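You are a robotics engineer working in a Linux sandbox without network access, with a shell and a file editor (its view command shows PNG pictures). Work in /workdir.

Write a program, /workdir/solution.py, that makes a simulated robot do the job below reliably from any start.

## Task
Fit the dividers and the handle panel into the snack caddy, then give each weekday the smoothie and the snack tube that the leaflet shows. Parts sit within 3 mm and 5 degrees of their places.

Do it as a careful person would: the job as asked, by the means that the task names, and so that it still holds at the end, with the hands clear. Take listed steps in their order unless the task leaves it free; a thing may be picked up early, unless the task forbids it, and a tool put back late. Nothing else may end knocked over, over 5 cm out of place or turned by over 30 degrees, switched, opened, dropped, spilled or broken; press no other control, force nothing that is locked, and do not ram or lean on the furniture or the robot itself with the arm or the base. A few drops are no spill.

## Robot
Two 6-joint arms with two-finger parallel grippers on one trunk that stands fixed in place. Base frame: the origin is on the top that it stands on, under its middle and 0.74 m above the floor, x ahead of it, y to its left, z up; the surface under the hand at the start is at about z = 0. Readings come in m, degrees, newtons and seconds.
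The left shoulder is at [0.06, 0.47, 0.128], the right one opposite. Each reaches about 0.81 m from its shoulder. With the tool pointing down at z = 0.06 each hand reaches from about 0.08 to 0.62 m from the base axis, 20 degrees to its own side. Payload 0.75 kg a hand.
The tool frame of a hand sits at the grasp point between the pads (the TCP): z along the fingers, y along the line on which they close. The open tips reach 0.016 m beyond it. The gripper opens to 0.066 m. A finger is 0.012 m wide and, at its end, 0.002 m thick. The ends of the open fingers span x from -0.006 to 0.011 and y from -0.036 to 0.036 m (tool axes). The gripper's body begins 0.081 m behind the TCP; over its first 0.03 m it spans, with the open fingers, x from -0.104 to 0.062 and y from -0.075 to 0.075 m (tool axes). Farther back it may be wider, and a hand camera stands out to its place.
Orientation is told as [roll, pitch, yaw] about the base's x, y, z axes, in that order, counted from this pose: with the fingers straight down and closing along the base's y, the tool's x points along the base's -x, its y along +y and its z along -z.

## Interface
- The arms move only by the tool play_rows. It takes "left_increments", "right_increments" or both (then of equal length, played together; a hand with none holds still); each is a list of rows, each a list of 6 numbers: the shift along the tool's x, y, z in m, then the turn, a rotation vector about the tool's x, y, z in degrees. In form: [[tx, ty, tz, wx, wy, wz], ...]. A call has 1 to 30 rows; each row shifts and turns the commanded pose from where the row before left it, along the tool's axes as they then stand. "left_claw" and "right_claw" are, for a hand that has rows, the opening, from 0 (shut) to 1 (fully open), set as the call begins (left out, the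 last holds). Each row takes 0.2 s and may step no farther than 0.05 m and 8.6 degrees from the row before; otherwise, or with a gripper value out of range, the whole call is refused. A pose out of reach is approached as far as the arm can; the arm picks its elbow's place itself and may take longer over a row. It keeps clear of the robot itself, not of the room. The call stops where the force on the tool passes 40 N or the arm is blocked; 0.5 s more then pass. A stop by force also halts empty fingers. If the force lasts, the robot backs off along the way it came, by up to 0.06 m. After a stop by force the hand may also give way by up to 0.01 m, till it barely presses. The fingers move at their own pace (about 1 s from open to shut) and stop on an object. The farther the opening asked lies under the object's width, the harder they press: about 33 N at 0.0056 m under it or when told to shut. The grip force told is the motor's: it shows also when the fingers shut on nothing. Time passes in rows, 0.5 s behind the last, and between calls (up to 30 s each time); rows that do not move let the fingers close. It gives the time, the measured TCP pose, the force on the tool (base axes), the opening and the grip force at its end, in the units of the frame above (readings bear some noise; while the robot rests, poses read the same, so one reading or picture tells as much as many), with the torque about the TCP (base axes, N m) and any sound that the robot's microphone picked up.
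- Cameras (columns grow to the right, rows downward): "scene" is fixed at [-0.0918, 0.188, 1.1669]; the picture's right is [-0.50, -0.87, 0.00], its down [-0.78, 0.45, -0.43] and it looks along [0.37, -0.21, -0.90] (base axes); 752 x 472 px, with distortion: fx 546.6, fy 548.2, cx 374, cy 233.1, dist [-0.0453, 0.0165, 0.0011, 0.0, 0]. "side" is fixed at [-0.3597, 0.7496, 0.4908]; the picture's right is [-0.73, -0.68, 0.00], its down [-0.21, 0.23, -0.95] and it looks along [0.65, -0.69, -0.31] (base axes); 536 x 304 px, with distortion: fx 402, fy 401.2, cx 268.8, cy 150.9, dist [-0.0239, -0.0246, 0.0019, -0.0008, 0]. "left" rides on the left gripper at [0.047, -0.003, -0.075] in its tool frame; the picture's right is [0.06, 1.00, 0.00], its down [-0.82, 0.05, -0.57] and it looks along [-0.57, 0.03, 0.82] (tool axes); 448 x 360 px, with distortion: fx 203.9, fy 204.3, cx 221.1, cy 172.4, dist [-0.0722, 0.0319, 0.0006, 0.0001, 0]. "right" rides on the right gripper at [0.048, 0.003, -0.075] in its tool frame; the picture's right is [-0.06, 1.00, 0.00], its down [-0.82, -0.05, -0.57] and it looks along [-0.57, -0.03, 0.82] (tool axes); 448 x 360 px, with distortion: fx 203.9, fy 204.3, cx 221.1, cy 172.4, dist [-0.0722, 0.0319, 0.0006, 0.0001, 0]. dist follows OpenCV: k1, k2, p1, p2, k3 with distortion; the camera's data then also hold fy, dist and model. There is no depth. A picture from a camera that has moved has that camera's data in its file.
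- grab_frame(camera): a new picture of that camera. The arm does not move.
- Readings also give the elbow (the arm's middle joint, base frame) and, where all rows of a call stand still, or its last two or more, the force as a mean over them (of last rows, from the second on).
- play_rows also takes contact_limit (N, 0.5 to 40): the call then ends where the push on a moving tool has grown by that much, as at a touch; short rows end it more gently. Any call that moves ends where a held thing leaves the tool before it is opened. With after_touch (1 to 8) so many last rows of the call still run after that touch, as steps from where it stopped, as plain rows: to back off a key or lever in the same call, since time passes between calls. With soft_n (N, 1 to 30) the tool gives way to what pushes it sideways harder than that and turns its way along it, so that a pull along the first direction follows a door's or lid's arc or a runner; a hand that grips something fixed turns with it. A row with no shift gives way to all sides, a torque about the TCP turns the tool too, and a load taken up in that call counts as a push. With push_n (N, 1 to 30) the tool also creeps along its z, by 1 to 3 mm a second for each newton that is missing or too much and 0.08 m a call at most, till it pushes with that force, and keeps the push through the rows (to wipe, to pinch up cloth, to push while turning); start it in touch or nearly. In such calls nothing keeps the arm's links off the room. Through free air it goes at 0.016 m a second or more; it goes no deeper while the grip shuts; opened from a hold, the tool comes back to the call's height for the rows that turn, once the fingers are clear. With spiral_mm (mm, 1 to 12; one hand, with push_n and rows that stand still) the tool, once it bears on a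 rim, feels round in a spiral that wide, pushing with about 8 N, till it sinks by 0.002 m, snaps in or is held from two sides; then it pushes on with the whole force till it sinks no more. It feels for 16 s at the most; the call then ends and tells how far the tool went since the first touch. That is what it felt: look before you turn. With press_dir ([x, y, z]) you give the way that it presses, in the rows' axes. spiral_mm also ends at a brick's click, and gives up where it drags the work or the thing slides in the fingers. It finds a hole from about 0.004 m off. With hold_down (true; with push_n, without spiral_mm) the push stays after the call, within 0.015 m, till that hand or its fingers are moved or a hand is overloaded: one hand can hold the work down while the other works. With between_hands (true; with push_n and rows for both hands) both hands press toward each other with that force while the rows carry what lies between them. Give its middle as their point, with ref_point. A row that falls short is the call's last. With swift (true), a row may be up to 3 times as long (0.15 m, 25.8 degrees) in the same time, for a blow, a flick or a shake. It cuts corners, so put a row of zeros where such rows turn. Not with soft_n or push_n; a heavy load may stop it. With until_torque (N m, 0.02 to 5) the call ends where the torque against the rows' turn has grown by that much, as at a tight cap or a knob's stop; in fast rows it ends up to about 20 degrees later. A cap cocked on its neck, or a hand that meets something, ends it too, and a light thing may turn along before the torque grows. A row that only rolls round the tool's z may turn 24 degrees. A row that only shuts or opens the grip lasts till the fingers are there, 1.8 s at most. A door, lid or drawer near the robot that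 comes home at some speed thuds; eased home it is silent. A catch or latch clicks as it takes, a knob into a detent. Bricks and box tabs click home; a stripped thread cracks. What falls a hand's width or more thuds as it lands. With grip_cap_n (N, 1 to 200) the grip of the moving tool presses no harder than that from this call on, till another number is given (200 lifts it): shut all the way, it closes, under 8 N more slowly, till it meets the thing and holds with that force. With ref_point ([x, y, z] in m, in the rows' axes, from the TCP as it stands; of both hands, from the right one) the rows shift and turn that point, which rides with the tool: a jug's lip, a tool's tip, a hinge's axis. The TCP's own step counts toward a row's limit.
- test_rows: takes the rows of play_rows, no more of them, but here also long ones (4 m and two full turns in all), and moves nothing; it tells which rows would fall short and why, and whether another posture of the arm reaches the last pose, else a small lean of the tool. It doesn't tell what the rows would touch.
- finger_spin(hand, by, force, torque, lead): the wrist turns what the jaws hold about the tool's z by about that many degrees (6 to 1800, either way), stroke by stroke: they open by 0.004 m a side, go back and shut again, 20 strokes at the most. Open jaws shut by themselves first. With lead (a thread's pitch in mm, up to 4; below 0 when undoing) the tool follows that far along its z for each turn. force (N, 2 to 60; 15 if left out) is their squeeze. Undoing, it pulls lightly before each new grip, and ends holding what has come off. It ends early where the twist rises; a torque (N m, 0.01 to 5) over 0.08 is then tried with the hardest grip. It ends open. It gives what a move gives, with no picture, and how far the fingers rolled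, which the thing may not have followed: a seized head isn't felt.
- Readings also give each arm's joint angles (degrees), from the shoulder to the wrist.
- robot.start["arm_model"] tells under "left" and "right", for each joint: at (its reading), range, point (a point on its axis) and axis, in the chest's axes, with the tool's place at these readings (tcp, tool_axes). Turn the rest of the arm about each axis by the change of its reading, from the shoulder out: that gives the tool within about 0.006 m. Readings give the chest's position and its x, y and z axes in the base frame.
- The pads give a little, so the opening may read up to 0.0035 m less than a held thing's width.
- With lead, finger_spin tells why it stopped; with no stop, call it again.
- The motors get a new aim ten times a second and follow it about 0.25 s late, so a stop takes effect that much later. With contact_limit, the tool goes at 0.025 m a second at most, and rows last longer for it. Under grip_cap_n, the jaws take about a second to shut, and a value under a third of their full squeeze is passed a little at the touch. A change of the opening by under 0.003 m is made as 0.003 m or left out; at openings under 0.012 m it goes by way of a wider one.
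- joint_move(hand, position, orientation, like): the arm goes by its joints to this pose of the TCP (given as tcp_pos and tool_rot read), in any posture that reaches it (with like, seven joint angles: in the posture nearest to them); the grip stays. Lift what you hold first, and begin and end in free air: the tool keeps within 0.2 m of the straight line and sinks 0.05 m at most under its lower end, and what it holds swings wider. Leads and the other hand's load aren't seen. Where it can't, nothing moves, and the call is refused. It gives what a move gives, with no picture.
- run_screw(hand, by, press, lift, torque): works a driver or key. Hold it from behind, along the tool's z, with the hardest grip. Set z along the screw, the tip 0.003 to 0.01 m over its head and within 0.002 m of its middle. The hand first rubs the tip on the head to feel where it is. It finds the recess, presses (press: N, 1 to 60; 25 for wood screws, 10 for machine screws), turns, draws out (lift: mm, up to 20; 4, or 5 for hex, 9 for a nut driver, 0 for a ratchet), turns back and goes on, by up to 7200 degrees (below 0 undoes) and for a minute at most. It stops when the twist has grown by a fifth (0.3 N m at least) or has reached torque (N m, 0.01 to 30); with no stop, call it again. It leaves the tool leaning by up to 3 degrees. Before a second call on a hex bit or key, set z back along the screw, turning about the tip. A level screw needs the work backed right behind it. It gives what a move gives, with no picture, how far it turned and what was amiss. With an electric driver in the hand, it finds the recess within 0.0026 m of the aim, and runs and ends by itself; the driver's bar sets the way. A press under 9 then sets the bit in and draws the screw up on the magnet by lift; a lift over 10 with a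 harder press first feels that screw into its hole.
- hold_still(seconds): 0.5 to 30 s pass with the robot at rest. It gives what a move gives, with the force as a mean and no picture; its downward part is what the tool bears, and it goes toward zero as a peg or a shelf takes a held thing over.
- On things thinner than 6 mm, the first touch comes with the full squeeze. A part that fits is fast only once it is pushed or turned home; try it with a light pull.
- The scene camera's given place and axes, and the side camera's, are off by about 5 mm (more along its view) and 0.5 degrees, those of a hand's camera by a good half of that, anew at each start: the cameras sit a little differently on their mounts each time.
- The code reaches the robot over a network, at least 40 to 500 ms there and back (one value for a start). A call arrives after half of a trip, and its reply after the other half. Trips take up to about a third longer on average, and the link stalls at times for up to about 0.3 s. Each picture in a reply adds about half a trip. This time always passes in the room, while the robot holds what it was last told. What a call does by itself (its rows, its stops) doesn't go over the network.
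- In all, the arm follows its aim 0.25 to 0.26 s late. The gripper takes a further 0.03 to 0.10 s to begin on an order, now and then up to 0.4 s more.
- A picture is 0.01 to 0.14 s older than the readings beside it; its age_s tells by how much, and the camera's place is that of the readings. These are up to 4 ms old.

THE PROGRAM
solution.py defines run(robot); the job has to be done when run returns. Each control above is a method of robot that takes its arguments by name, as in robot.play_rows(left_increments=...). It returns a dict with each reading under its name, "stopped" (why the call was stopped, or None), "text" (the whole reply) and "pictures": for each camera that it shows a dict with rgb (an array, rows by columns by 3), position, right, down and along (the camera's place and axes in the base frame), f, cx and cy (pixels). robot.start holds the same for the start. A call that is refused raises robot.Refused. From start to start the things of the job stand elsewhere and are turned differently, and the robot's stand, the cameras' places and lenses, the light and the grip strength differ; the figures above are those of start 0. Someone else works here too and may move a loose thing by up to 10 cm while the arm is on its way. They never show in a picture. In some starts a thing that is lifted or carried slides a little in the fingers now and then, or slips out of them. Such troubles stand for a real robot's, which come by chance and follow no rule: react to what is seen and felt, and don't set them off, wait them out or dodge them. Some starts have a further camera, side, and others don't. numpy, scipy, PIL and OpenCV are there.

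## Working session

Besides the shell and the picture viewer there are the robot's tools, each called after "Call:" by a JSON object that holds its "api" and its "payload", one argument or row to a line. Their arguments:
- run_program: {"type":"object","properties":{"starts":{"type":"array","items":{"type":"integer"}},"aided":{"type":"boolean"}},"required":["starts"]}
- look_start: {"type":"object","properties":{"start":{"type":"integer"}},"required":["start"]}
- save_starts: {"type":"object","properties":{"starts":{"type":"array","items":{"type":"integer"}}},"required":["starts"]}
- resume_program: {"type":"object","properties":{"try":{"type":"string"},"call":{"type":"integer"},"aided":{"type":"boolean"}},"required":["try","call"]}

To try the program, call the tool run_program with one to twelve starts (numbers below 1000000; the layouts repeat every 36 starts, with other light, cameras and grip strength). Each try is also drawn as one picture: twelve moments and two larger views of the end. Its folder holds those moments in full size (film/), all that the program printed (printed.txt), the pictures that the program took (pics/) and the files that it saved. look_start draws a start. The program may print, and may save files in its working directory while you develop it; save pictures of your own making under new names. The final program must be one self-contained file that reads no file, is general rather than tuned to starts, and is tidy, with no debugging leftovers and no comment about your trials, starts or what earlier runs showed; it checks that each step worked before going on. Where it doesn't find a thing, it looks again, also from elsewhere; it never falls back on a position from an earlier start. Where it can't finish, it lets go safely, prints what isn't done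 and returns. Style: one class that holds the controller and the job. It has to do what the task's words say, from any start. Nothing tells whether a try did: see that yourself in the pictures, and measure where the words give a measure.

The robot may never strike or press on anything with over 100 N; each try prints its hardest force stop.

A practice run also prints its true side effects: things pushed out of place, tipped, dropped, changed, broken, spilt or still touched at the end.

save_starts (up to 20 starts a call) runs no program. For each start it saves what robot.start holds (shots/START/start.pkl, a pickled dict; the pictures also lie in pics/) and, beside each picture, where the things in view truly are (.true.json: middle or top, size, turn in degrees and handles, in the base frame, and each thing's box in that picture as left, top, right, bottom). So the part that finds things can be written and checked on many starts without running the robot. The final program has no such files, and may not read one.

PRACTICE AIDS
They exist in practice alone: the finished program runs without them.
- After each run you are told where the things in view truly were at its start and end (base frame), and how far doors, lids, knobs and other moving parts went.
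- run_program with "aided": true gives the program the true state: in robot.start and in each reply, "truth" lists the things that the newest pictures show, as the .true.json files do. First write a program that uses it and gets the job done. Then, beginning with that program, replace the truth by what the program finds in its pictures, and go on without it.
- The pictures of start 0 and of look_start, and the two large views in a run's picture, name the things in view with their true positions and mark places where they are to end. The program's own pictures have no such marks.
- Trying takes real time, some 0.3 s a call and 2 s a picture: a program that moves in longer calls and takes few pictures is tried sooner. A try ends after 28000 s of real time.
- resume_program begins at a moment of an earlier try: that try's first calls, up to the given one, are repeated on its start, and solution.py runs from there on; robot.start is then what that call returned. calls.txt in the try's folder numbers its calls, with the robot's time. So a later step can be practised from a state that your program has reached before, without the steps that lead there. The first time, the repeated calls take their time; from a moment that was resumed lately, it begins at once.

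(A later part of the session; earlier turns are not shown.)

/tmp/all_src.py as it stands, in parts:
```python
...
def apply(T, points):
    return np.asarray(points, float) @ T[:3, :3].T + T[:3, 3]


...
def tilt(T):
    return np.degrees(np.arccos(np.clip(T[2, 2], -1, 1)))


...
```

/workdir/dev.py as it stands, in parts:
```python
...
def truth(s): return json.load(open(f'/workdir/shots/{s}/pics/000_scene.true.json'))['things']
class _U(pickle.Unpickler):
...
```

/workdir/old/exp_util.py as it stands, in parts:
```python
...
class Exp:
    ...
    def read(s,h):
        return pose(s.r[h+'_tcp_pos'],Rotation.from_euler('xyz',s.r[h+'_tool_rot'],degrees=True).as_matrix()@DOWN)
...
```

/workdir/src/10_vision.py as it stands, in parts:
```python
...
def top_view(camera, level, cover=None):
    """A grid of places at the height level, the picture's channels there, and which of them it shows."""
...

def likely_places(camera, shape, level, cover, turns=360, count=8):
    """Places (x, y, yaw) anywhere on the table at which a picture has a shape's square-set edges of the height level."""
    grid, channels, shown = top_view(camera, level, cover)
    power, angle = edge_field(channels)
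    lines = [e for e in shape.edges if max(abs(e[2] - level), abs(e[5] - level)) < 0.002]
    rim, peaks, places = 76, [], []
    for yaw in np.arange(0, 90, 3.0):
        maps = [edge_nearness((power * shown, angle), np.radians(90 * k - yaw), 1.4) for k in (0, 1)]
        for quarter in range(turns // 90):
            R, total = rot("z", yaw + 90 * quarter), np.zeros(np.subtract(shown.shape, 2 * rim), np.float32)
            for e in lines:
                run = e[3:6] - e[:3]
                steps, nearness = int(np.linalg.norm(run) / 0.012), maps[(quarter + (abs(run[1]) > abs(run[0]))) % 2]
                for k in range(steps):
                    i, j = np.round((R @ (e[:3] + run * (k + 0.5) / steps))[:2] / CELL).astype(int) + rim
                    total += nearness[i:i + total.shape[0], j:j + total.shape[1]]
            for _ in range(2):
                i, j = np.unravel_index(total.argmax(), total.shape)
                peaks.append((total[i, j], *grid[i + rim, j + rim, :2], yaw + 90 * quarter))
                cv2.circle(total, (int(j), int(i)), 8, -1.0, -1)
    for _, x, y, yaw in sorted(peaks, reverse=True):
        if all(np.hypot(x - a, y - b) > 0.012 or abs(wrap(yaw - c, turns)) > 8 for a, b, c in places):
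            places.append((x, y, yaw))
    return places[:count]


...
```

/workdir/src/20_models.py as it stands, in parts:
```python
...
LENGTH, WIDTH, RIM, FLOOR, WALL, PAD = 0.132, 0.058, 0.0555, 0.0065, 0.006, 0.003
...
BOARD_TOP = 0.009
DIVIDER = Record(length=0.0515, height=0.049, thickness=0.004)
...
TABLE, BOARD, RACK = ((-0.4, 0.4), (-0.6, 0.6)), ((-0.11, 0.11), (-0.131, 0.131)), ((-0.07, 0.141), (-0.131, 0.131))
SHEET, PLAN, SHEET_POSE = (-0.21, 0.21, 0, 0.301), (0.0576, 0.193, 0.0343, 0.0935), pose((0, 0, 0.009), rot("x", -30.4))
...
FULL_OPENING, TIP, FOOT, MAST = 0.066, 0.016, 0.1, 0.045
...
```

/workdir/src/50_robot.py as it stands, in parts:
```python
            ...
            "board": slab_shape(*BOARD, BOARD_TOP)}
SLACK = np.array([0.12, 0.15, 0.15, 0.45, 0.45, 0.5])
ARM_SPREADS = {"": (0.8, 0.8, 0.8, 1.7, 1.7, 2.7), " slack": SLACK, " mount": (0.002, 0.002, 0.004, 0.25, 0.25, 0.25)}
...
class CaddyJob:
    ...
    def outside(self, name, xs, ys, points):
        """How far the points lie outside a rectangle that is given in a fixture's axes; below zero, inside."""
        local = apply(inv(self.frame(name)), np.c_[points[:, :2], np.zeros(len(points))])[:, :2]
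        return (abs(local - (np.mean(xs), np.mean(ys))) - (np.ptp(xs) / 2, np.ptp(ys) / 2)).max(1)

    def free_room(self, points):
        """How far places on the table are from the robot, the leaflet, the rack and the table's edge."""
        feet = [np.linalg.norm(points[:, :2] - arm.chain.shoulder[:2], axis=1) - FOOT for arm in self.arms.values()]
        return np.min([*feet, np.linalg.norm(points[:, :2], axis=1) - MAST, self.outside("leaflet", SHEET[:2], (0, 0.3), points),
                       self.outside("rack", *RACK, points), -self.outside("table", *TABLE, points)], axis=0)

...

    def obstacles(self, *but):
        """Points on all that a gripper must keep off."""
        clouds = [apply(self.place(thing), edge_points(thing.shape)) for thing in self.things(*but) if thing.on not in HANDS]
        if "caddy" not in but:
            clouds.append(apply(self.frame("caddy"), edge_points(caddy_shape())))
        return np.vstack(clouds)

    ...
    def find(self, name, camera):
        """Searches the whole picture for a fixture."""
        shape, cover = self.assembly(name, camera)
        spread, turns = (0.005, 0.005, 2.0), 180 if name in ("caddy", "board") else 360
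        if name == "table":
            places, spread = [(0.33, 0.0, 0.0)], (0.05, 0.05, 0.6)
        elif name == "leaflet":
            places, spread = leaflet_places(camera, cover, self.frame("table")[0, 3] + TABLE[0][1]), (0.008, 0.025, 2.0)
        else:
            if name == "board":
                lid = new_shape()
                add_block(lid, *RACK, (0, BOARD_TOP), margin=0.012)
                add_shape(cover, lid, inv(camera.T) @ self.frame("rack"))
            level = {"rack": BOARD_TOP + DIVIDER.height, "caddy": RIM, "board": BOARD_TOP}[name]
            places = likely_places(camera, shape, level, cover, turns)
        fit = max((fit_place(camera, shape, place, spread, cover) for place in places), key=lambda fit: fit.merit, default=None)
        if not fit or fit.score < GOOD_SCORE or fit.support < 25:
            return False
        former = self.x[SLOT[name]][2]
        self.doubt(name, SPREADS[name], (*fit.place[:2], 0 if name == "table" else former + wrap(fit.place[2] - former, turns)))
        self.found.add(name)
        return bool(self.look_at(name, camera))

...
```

```bash
cd /workdir && python3 - <<'E'
p='src/10_vision.py';s=open(p).read()
s=s.replace('''def likely_places(camera, shape, level, cover, turns=360, count=8):
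    """Places (x, y, yaw) anywhere on the table at which a picture has a shape's square-set edges of the height level."""
    grid, channels, shown = top_view(camera, level, cover)
''','''def likely_places(camera, shape, level, cover, room, turns=360, count=8):
    """Places (x, y, yaw) at which a picture has a shape's square-set edges of the height level,
    anywhere that room(points) is above zero."""
    grid, channels, shown = top_view(camera, level, cover)
    shown &= room(grid.reshape(-1, 3)).reshape(shown.shape) > 0
''')
open(p,'w').write(s)
p='src/50_robot.py';s=open(p).read()
a=s.index('            if name == "board":\n');b=s.index('        fit = max((fit_place')
s=s[:a]+'''            level = {"rack": BOARD_TOP + DIVIDER.height, "caddy": RIM, "board": BOARD_TOP}[name]
            places = likely_places(camera, shape, level, cover, lambda points: self.free_room(points, name) - 0.01 * (name == "board"), turns)
'''+s[b:]
a=s.index('    def free_room(');b=s.index('    def obstacles(')
s=s[:a]+'''    def free_room(self, points, but=None):
        """How far places on the table are from its edge, the robot, the leaflet, the rack and the caddy."""
        rooms = [np.linalg.norm(points[:, :2] - arm.chain.shoulder[:2], axis=1) - FOOT for arm in self.arms.values()]
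        rooms += [self.outside(name, *FOOTPRINTS[name], points) for name in FOOTPRINTS if name in self.found - {but}]
        return np.min([*rooms, np.linalg.norm(points[:, :2], axis=1) - MAST, -self.outside("table", *TABLE, points)], axis=0)

    def ground(self, points):
        """The height on which an item would rest at each place; nan where there can be none."""
        return np.where(self.free_room(points) > 0.008, BOARD_TOP * (self.outside("board", *BOARD, points) < 0), np.nan)

'''+s[b:]
s=s.replace('''SLACK = np.array''','''FOOTPRINTS = {"leaflet": (SHEET[:2], (0, 0.3)), "rack": RACK, "caddy": ((-LENGTH, LENGTH), (-WIDTH, WIDTH))}
SLACK = np.array''')
open(p,'w').write(s)
E
(python3 t24.py $(seq 0 17) > /tmp/a.txt 2>&1 & python3 t24.py $(seq 18 35) > /tmp/b.txt 2>&1; wait); cat /tmp/a.txt /tmp/b.txt | cut -d']' -f2- | cut -c1-170 | grep '\[.*\[.*\['; cat > t25.py <<'E'
from dev import *
import dev
T=[];F=[]
for s in range(36):
    d=dev._U(open(f'/tmp/job{s}.pkl','rb')).load();tr=truth(s)
    for k,of in d['offers'].items():
        H=0.05 if 'smoo' in k else 0.041
        for rank,(w,P,match,share,fit) in enumerate(of):
            m=apply(P,(0,0,H));ts=[(np.linalg.norm(m-t['centre']),t) for t in tr if t['name']==k]
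            dd,t=min(ts,key=lambda a:a[0]) if ts else (9,None)
            row=(k[:5],s,rank,round(float(match)),round(float(share),2),round(fit.score,2),round(fit.support),round(dd*1e3),int(tilt(P)))
            (T if dd<0.016 and abs(t['tilt']-tilt(P))<10 else F).append(row)
print('true, weakest');[print(r) for r in sorted(T,key=lambda r:min(r[4],.7)+r[5])[:22]]
print('false far, strongest');[print(r) for r in sorted([r for r in F if r[7]>70],key=lambda r:-min(r[4],.7)-r[5])[:22]]
print('almond true',[r[1:6] for r in T if r[0]=='almon'])
E
python3 t25.py
```

```text
 brd [ 0.327 -0.346 -0.303] cad [-5.  2.] -0.2 | 5 6 5 [straw 660 tilt 90/0] 6 [raisi 19 tilt 90/90] 6 6 5 6 
 brd [ 0.333 -0.354  0.057] cad [ 1. -6.] -0.3 | 6 6 7 6 6 7 6 6 6 [almon MISSING] 
 brd [ 0.327 -0.347  0.327] cad [-6.  0.] 0.4 | 6 6 6 [straw 750 tilt 90/0] 6 6 6 6 6 6 
 brd [ 0.332 -0.34   0.125] cad [-1.  8.] -0.3 | 7 7 8 10 7 7 7 7 7 [almon MISSING] 
 brd [ 0.326 -0.35   0.063] cad [-6. -3.] -0.0 | 6 6 8 [straw 761 tilt 90/0] 6 7 6 7 6 6 
 brd [ 0.331 -0.348 -0.217] cad [-3.  0.] 0.3 | 3 3 2 [straw 583 tilt 90/0] [mango MISSING] 3 [pista MISSING] 3 3 [almon MISSING] 
 brd [ 0.279 -0.343  1.145] cad [-2.  4.] -0.2 | 6 5 4 5 5 5 5 5 5 [almon MISSING] 
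 brd [ 0.33  -0.354  0.119] cad [-3. -6.] -0.3 | 7 8 8 [straw 619 tilt 90/0] 8 8 7 7 8 7 
 brd [  0.617   0.324 -89.613] cad [ 5. -4.] 0.4 | 14 14 14 [straw 696 tilt 90/0] 13 13 14 5 14 12 
 brd [ 0.327 -0.35   0.269] cad [-6. -2.] -0.1 | 6 8 6 7 6 6 6 7 6 [almon MISSING] 
 brd [ 0.335 -0.348 -0.545] cad [2. 1.] 0.5 | 3 3 3 [straw 770 tilt 90/0] [mango MISSING] 3 3 2 [cashe MISSING] 4 
 brd [ 0.328 -0.348 -0.1  ] cad [-4.  0.] 0.3 | [straw MISSING] 4 4 [straw MISSING] [mango MISSING] 4 4 4 3 [almon MISSING] 
 brd [ 0.335 -0.347 -0.181] cad [2. 1.] 0.7 | 2 2 2 [straw MISSING] 1 2 2 1 2 2 
 brd [ 0.334 -0.35   0.265] cad [ 1. -2.] 0.3 | 2 3 2 2 [mango MISSING] 2 2 2 3 [almon 38 tilt 0/0] 
 brd [ 0.332 -0.344  0.123] cad [-1.  5.] -0.1 | 4 3 4 [straw MISSING] 4 3 4 4 4 [almon MISSING] 
 3 2s tab [ 0.346 -0.058] brd [ 0.337 -0.356 -2.835] cad [ -1. -10.] -0.5 | 11 10 11 2 10 11 10 9 11 10 
true, weakest
('mango', 25, 1, 86, 0.16, 0.0, 0, 4, 0)
('straw', 25, 1, 235, 0.32, 0.0, 0, 12, 90)
('straw', 25, 0, 291, 0.4, 0.0, 0, 4, 90)
('straw', 35, 5, 256, 0.3, np.float64(0.28), 1, 7, 90)
('straw', 6, 4, 274, 0.32, np.float64(0.32), 4, 12, 90)
('straw', 18, 5, 167, 0.3, np.float64(0.35), 2, 7, 90)
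('straw', 6, 3, 285, 0.33, np.float64(0.35), 6, 7, 90)
('apric', 20, 1, 107, 0.24, np.float64(0.44), 15, 14, 0)
('mango', 22, 4, 211, 0.3, np.float64(0.39), 15, 10, 90)
('mango', 32, 4, 92, 0.25, np.float64(0.46), 11, 9, 90)
('straw', 9, 3, 207, 0.44, np.float64(0.34), 6, 8, 90)
('straw', 35, 4, 303, 0.34, np.float64(0.44), 6, 7, 90)
('straw', 22, 4, 295, 0.48, np.float64(0.31), 1, 8, 90)
('mango', 32, 5, 91, 0.24, np.float64(0.56), 13, 8, 90)
('straw', 20, 4, 249, 0.4, np.float64(0.41), 14, 7, 90)
('mango', 32, 2, 107, 0.29, np.float64(0.55), 14, 9, 90)
('mango', 32, 3, 105, 0.28, np.float64(0.57), 15, 6, 90)
('blueb', 19, 3, 162, 0.41, np.float64(0.46), 11, 10, 90)
('mango', 26, 3, 187, 0.34, np.float64(0.53), 17, 9, 90)
('blueb', 19, 2, 163, 0.41, np.float64(0.47), 11, 8, 90)
('mango', 22, 3, 277, 0.4, np.float64(0.49), 17, 9, 90)
('straw', 18, 3, 217, 0.41, np.float64(0.49), 7, 8, 90)
false far, strongest
('almon', 17, 1, 333, 0.6, np.float64(0.96), 1, 430, 90)
('almon', 31, 2, 319, 0.6, np.float64(0.96), 0, 517, 90)
('almon', 6, 2, 348, 0.57, np.float64(0.98), 2, 554, 90)
('almon', 28, 1, 338, 0.59, np.float64(0.93), 0, 546, 90)
('almon', 1, 2, 295, 0.59, np.float64(0.92), 0, 536, 90)
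('almon', 9, 1, 244, 0.58, np.float64(0.93), 0, 542, 90)
('almon', 12, 2, 314, 0.57, np.float64(0.93), 1, 707, 90)
('almon', 13, 3, 270, 0.59, np.float64(0.91), 1, 564, 90)
('almon', 15, 1, 235, 0.55, np.float64(0.92), 4, 539, 90)
('almon', 25, 1, 333, 0.56, np.float64(0.85), 2, 553, 90)
('almon', 8, 2, 268, 0.5, np.float64(0.89), 2, 535, 90)
('almon', 13, 2, 275, 0.59, np.float64(0.8), 0, 557, 90)
('almon', 14, 3, 219, 0.49, np.float64(0.89), 4, 517, 90)
('almon', 0, 3, 324, 0.59, np.float64(0.78), 1, 479, 90)
('almon', 6, 3, 347, 0.56, np.float64(0.8), 4, 528, 90)
('almon', 18, 1, 278, 0.52, np.float64(0.83), 2, 557, 90)
('almon', 2, 1, 311, 0.52, np.float64(0.81), 2, 548, 90)
('almon', 9, 2, 237, 0.56, np.float64(0.77), 1, 551, 90)
('almon', 8, 1, 301, 0.56, np.float64(0.76), 5, 550, 90)
('almon', 6, 1, 340, 0.57, np.float64(0.74), 4, 588, 90)
('almon', 17, 2, 330, 0.6, np.float64(0.7), 5, 448, 90)
('almon', 2, 0, 311, 0.53, np.float64(0.75), 3, 559, 90)
almond true [(0, 0, 367, 0.85, np.float64(0.89)), (1, 0, 262, 0.69, np.float64(0.8)), (3, 0, 277, 0.58, np.float64(0.84)), (4, 0, 373, 0.73, np.float64(0.83)), (5, 0, 390, 0.82, np.float64(0.78)), (7, 0, 342, 0.75, np.float64(0.85)), (10, 0, 340, 0.79, np.float64(0.82)), (11, 0, 364, 0.78, np.float64(0.8)), (12, 0, 326, 0.74, np.float64(0.85)), (13, 0, 371, 0.79, np.float64(0.87)), (14, 0, 260, 0.82, np.float64(0.77)), (15, 0, 262, 0.8, np.float64(0.82)), (16, 0, 283, 0.84, np.float64(0.81)), (17, 0, 336, 0.79, np.float64(0.83)), (18, 3, 200, 0.5, np.float64(0.81)), (19, 0, 75, 0.34, np.float64(0.68)), (20, 0, 333, 0.7, np.float64(0.82)), (21, 0, 218, 0.76, np.float64(0.76)), (23, 0, 169, 0.81, np.float64(0.86)), (23, 2, 87, 0.42, np.float64(0.53)), (24, 0, 189, 0.81, np.float64(0.85)), (26, 0, 179, 0.45, np.float64(0.78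)), (27, 0, 368, 0.8, np.float64(0.81)), (28, 2, 277, 0.58, np.float64(0.79)), (29, 0, 229, 0.57, np.float64(0.73)), (30, 0, 400, 0.84, np.float64(0.86)), (31, 0, 342, 0.8, np.float64(0.67)), (34, 0, 330, 0.82, np.float64(0.77)), (35, 2, 301, 0.61, np.float64(0.75))]
```

```bash
cd /workdir; ls; wc -l src/*; cat src/00_geometry.py
```

```text
__pycache__
core.py
dev.py
exp
itemviews.pkl
mk.sh
mont.py
old
ov1.py
pics
rackviews.pkl
runs
shots
solution.py
src
start0
t1.pkl
t1.py
t10.py
t11.py
t12.py
t13.py
t14.py
t15.py
t16.py
t17.py
t18.py
t19.py
t2.pkl
t2.py
t20.py
t21.py
t22.py
t23.py
t24.py
t25.py
t3.py
t4.py
t5.py
t6.py
t7.py
t8.py
t9.py
v
  181 src/00_geometry.py
  316 src/10_vision.py
  174 src/20_models.py
   31 src/25_items.py
  147 src/30_scene.py
  325 src/50_robot.py
  144 src/60_parts.py
 1318 total
"""Assembles the snack caddy and fills it as its leaflet shows.

Things are found by laying edge models over the pictures. The same fits tell where each hand truly is,
so every grip and every insertion is aimed by sight and checked afterwards.
"""
from functools import lru_cache
from types import SimpleNamespace as Record

import cv2
import numpy as np
from scipy.spatial import ConvexHull
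from scipy.spatial.transform import Rotation

# ---------------------------------------------------------------- poses (4 x 4; metres and degrees)

DOWN = np.diag([-1.0, 1.0, -1.0])
LINK_TO_TOOL = np.array([[0.0, 0, 1], [0, 1, 0], [-1, 0, 0]])


def rot(axis, degrees):
    c, s = np.cos(np.radians(degrees)), np.sin(np.radians(degrees))
    if axis == "x":
        return np.array([[1, 0, 0], [0, c, -s], [0, s, c]])
    if axis == "y":
        return np.array([[c, 0, s], [0, 1, 0], [-s, 0, c]])
    return np.array([[c, -s, 0], [s, c, 0], [0, 0, 1]])


def pose(position=(0, 0, 0), rotation=None):
    T = np.eye(4)
    T[:3, 3] = position
    if rotation is not None:
        T[:3, :3] = rotation
    return T


def flat_pose(x, y, yaw, z=0.0):
    return pose((x, y, z), rot("z", yaw))


def tool_pose(position, yaw, lean=0.0):
    """Fingers down, turned by yaw; a positive lean swings the wrist to the hand camera's side."""
    return pose(position, rot("z", yaw) @ rot("y", -lean) @ DOWN)


def raised(T, height):
    return pose((0, 0, height)) @ T


def inv(T):
    return pose(-T[:3, :3].T @ T[:3, 3], T[:3, :3].T)


def apply(T, points):
    return np.asarray(points, float) @ T[:3, :3].T + T[:3, 3]


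def twist(v):
    """The pose that a shift and a rotation vector make."""
    return pose(v[:3], cv2.Rodrigues(np.radians(np.array(v[3:], float)))[0])


def untwist(T):
    return np.r_[T[:3, 3], Rotation.from_matrix(T[:3, :3]).as_rotvec(degrees=True)]


def between(A, B, step, turn):
    """Poses on the straight way from A to B, the last of them B."""
    v = untwist(inv(A) @ B)
    count = int(np.ceil(max(np.linalg.norm(v[:3]) / step, np.linalg.norm(v[3:]) / turn, 1e-9)))
    return [A @ twist(v * (k + 1) / count) for k in range(count)]


def wrap(degrees, period=360.0):
    return (degrees + period / 2) % period - period / 2


def bearing(vector):
    return np.degrees(np.arctan2(vector[1], vector[0]))


def tilt(T):
    return np.degrees(np.arccos(np.clip(T[2, 2], -1, 1)))


def jacobian(function, x, steps):
    """Changes of the function for one step of each unknown."""
    base = function(x)
    return np.stack([(function(x + 1e-3 * step) - base) * 1e3 for step in np.diag(steps)], -1)


# ---------------------------------------------------------------- arm kinematics
# Joints: waist, shoulder, elbow, forearm roll, wrist pitch, tool roll.

def make_chain(model, chest):
    points = np.array(model["point"]) + chest
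    mirror = np.sign(model["axis"][0][2])
    signs = np.array([mirror, 1, 1, mirror, 1, mirror])
    q = np.delete(model["at"], 2) * signs
    elbow = rot("z", -q[0]) @ (points[3] - points[1])
    return Record(shoulder=points[1], signs=signs, limits=np.delete(np.array(model["range"]), 2, axis=0),
                  upper=np.linalg.norm(elbow), fore=np.linalg.norm(points[5] - points[3]),
                  hand=np.linalg.norm(model["tcp"] + chest - points[5]),
                  bend=np.degrees(np.arctan2(elbow[0], elbow[2])) - q[1])


def links(chain, q):
    """Elbow, wrist and tool pose."""
    waist = rot("z", q[0])
    elbow = chain.shoulder + waist @ rot("y", q[1] + chain.bend)[:, 2] * chain.upper
    forearm = waist @ rot("y", q[1] + q[2] - 90)
    wrist = elbow + forearm[:, 0] * chain.fore
    R = forearm @ rot("x", q[3]) @ rot("y", q[4]) @ rot("x", q[5]) @ LINK_TO_TOOL
    return elbow, wrist, pose(wrist + R[:, 2] * chain.hand, R)


def forward(chain, q):
    return links(chain, q)[2]


def solve(chain, T, near=None):
    """Joints for a tool pose, continuing from the joints near if given; None where it is out of reach."""
    d = T[:3, 3] - T[:3, 2] * chain.hand - chain.shoulder
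    span, upper, fore = np.linalg.norm(d), chain.upper, chain.fore
    if not 0.08 < span < upper + fore:
        return None
    at_shoulder = np.arccos((upper ** 2 + span ** 2 - fore ** 2) / (2 * upper * span))
    at_elbow = np.arccos((upper ** 2 + fore ** 2 - span ** 2) / (2 * upper * fore))
    shoulder = np.degrees(np.arctan2(np.hypot(d[0], d[1]), d[2]) - at_shoulder) - chain.bend
    elbow = 180 - np.degrees(at_elbow) + chain.bend
    M = (rot("z", bearing(d)) @ rot("y", shoulder + elbow - 90)).T @ T[:3, :3] @ LINK_TO_TOOL.T
    pitch = np.degrees(np.arccos(np.clip(M[0, 0], -1, 1)))
    q = np.array([bearing(d), shoulder, elbow, bearing((-M[2, 0], M[1, 0])), pitch, bearing((M[0, 2], M[0, 1]))])
    return q if near is None else near + wrap(q - near)


def joint_room(chain, q):
    """Degrees left to the nearest joint limit, to the stretched elbow and to the straight wrist."""
    if q is None:
        return -90.0
    return min((q - chain.limits[:, 0]).min(), (chain.limits[:, 1] - q).min(), q[2] - chain.bend - 24, q[4] - 14)


def give(chain, q):
    """For each joint, how far it sags under the arm's weight and how far its friction lets it trail."""
    elbow, wrist, T = links(chain, q)
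    outward = rot("z", q[0])[:, 0]
    upper, fore, hand = np.diff([chain.shoulder, elbow, wrist, T[:3, 3]], axis=0) @ outward
    sag = np.array([0, 2.85 * upper + 2 * fore + 1.1 * hand, 2 * fore + 1.1 * hand, 0, 1.8 * hand, 0])
    return sag, np.array([0.3, 0.17 + 0.45 * abs(sag[1]), 0.42, 0.15, 0.12, 0.3])


def reach(chain, T, room=3.0):
    """Joints for a tool pose that lies comfortably within reach, else None."""
    q = solve(chain, T)
    return q if joint_room(chain, q) >= room else None


def straight_way(chain, q, T, step, turn=4.0):
    """Joints along the straight way from the joints q to the tool pose T, as far as it is within reach."""
    way = [q]
    for goal in between(forward(chain, q), T, step, turn):
        q = solve(chain, goal, q)
        if q is None or (q < chain.limits[:, 0]).any() or (q > chain.limits[:, 1]).any():
            break
        way.append(q)
    return way


def swung_way(a, b, step=5.0):
    return list(np.linspace(a, b, int(np.linalg.norm((b - a) * [1, 1, 1, 0.6, 0.6, 0.6]) / step) + 2))


def way_aloft(chain, q, height):
    """Straight up as far as the arm reaches, then on to the height by swinging the shoulder back."""
    way, T = [q], forward(chain, q)
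    while T[2, 3] < height - 1e-4 and len(way) < 40:
        higher = solve(chain, raised(T, min(0.02, height - T[2, 3])), way[-1])
        way.append(higher if joint_room(chain, higher) > 3 else way[-1] - [0, 2.0, 0, 0, 0, 0])
        T = forward(chain, way[-1])
    return way
```

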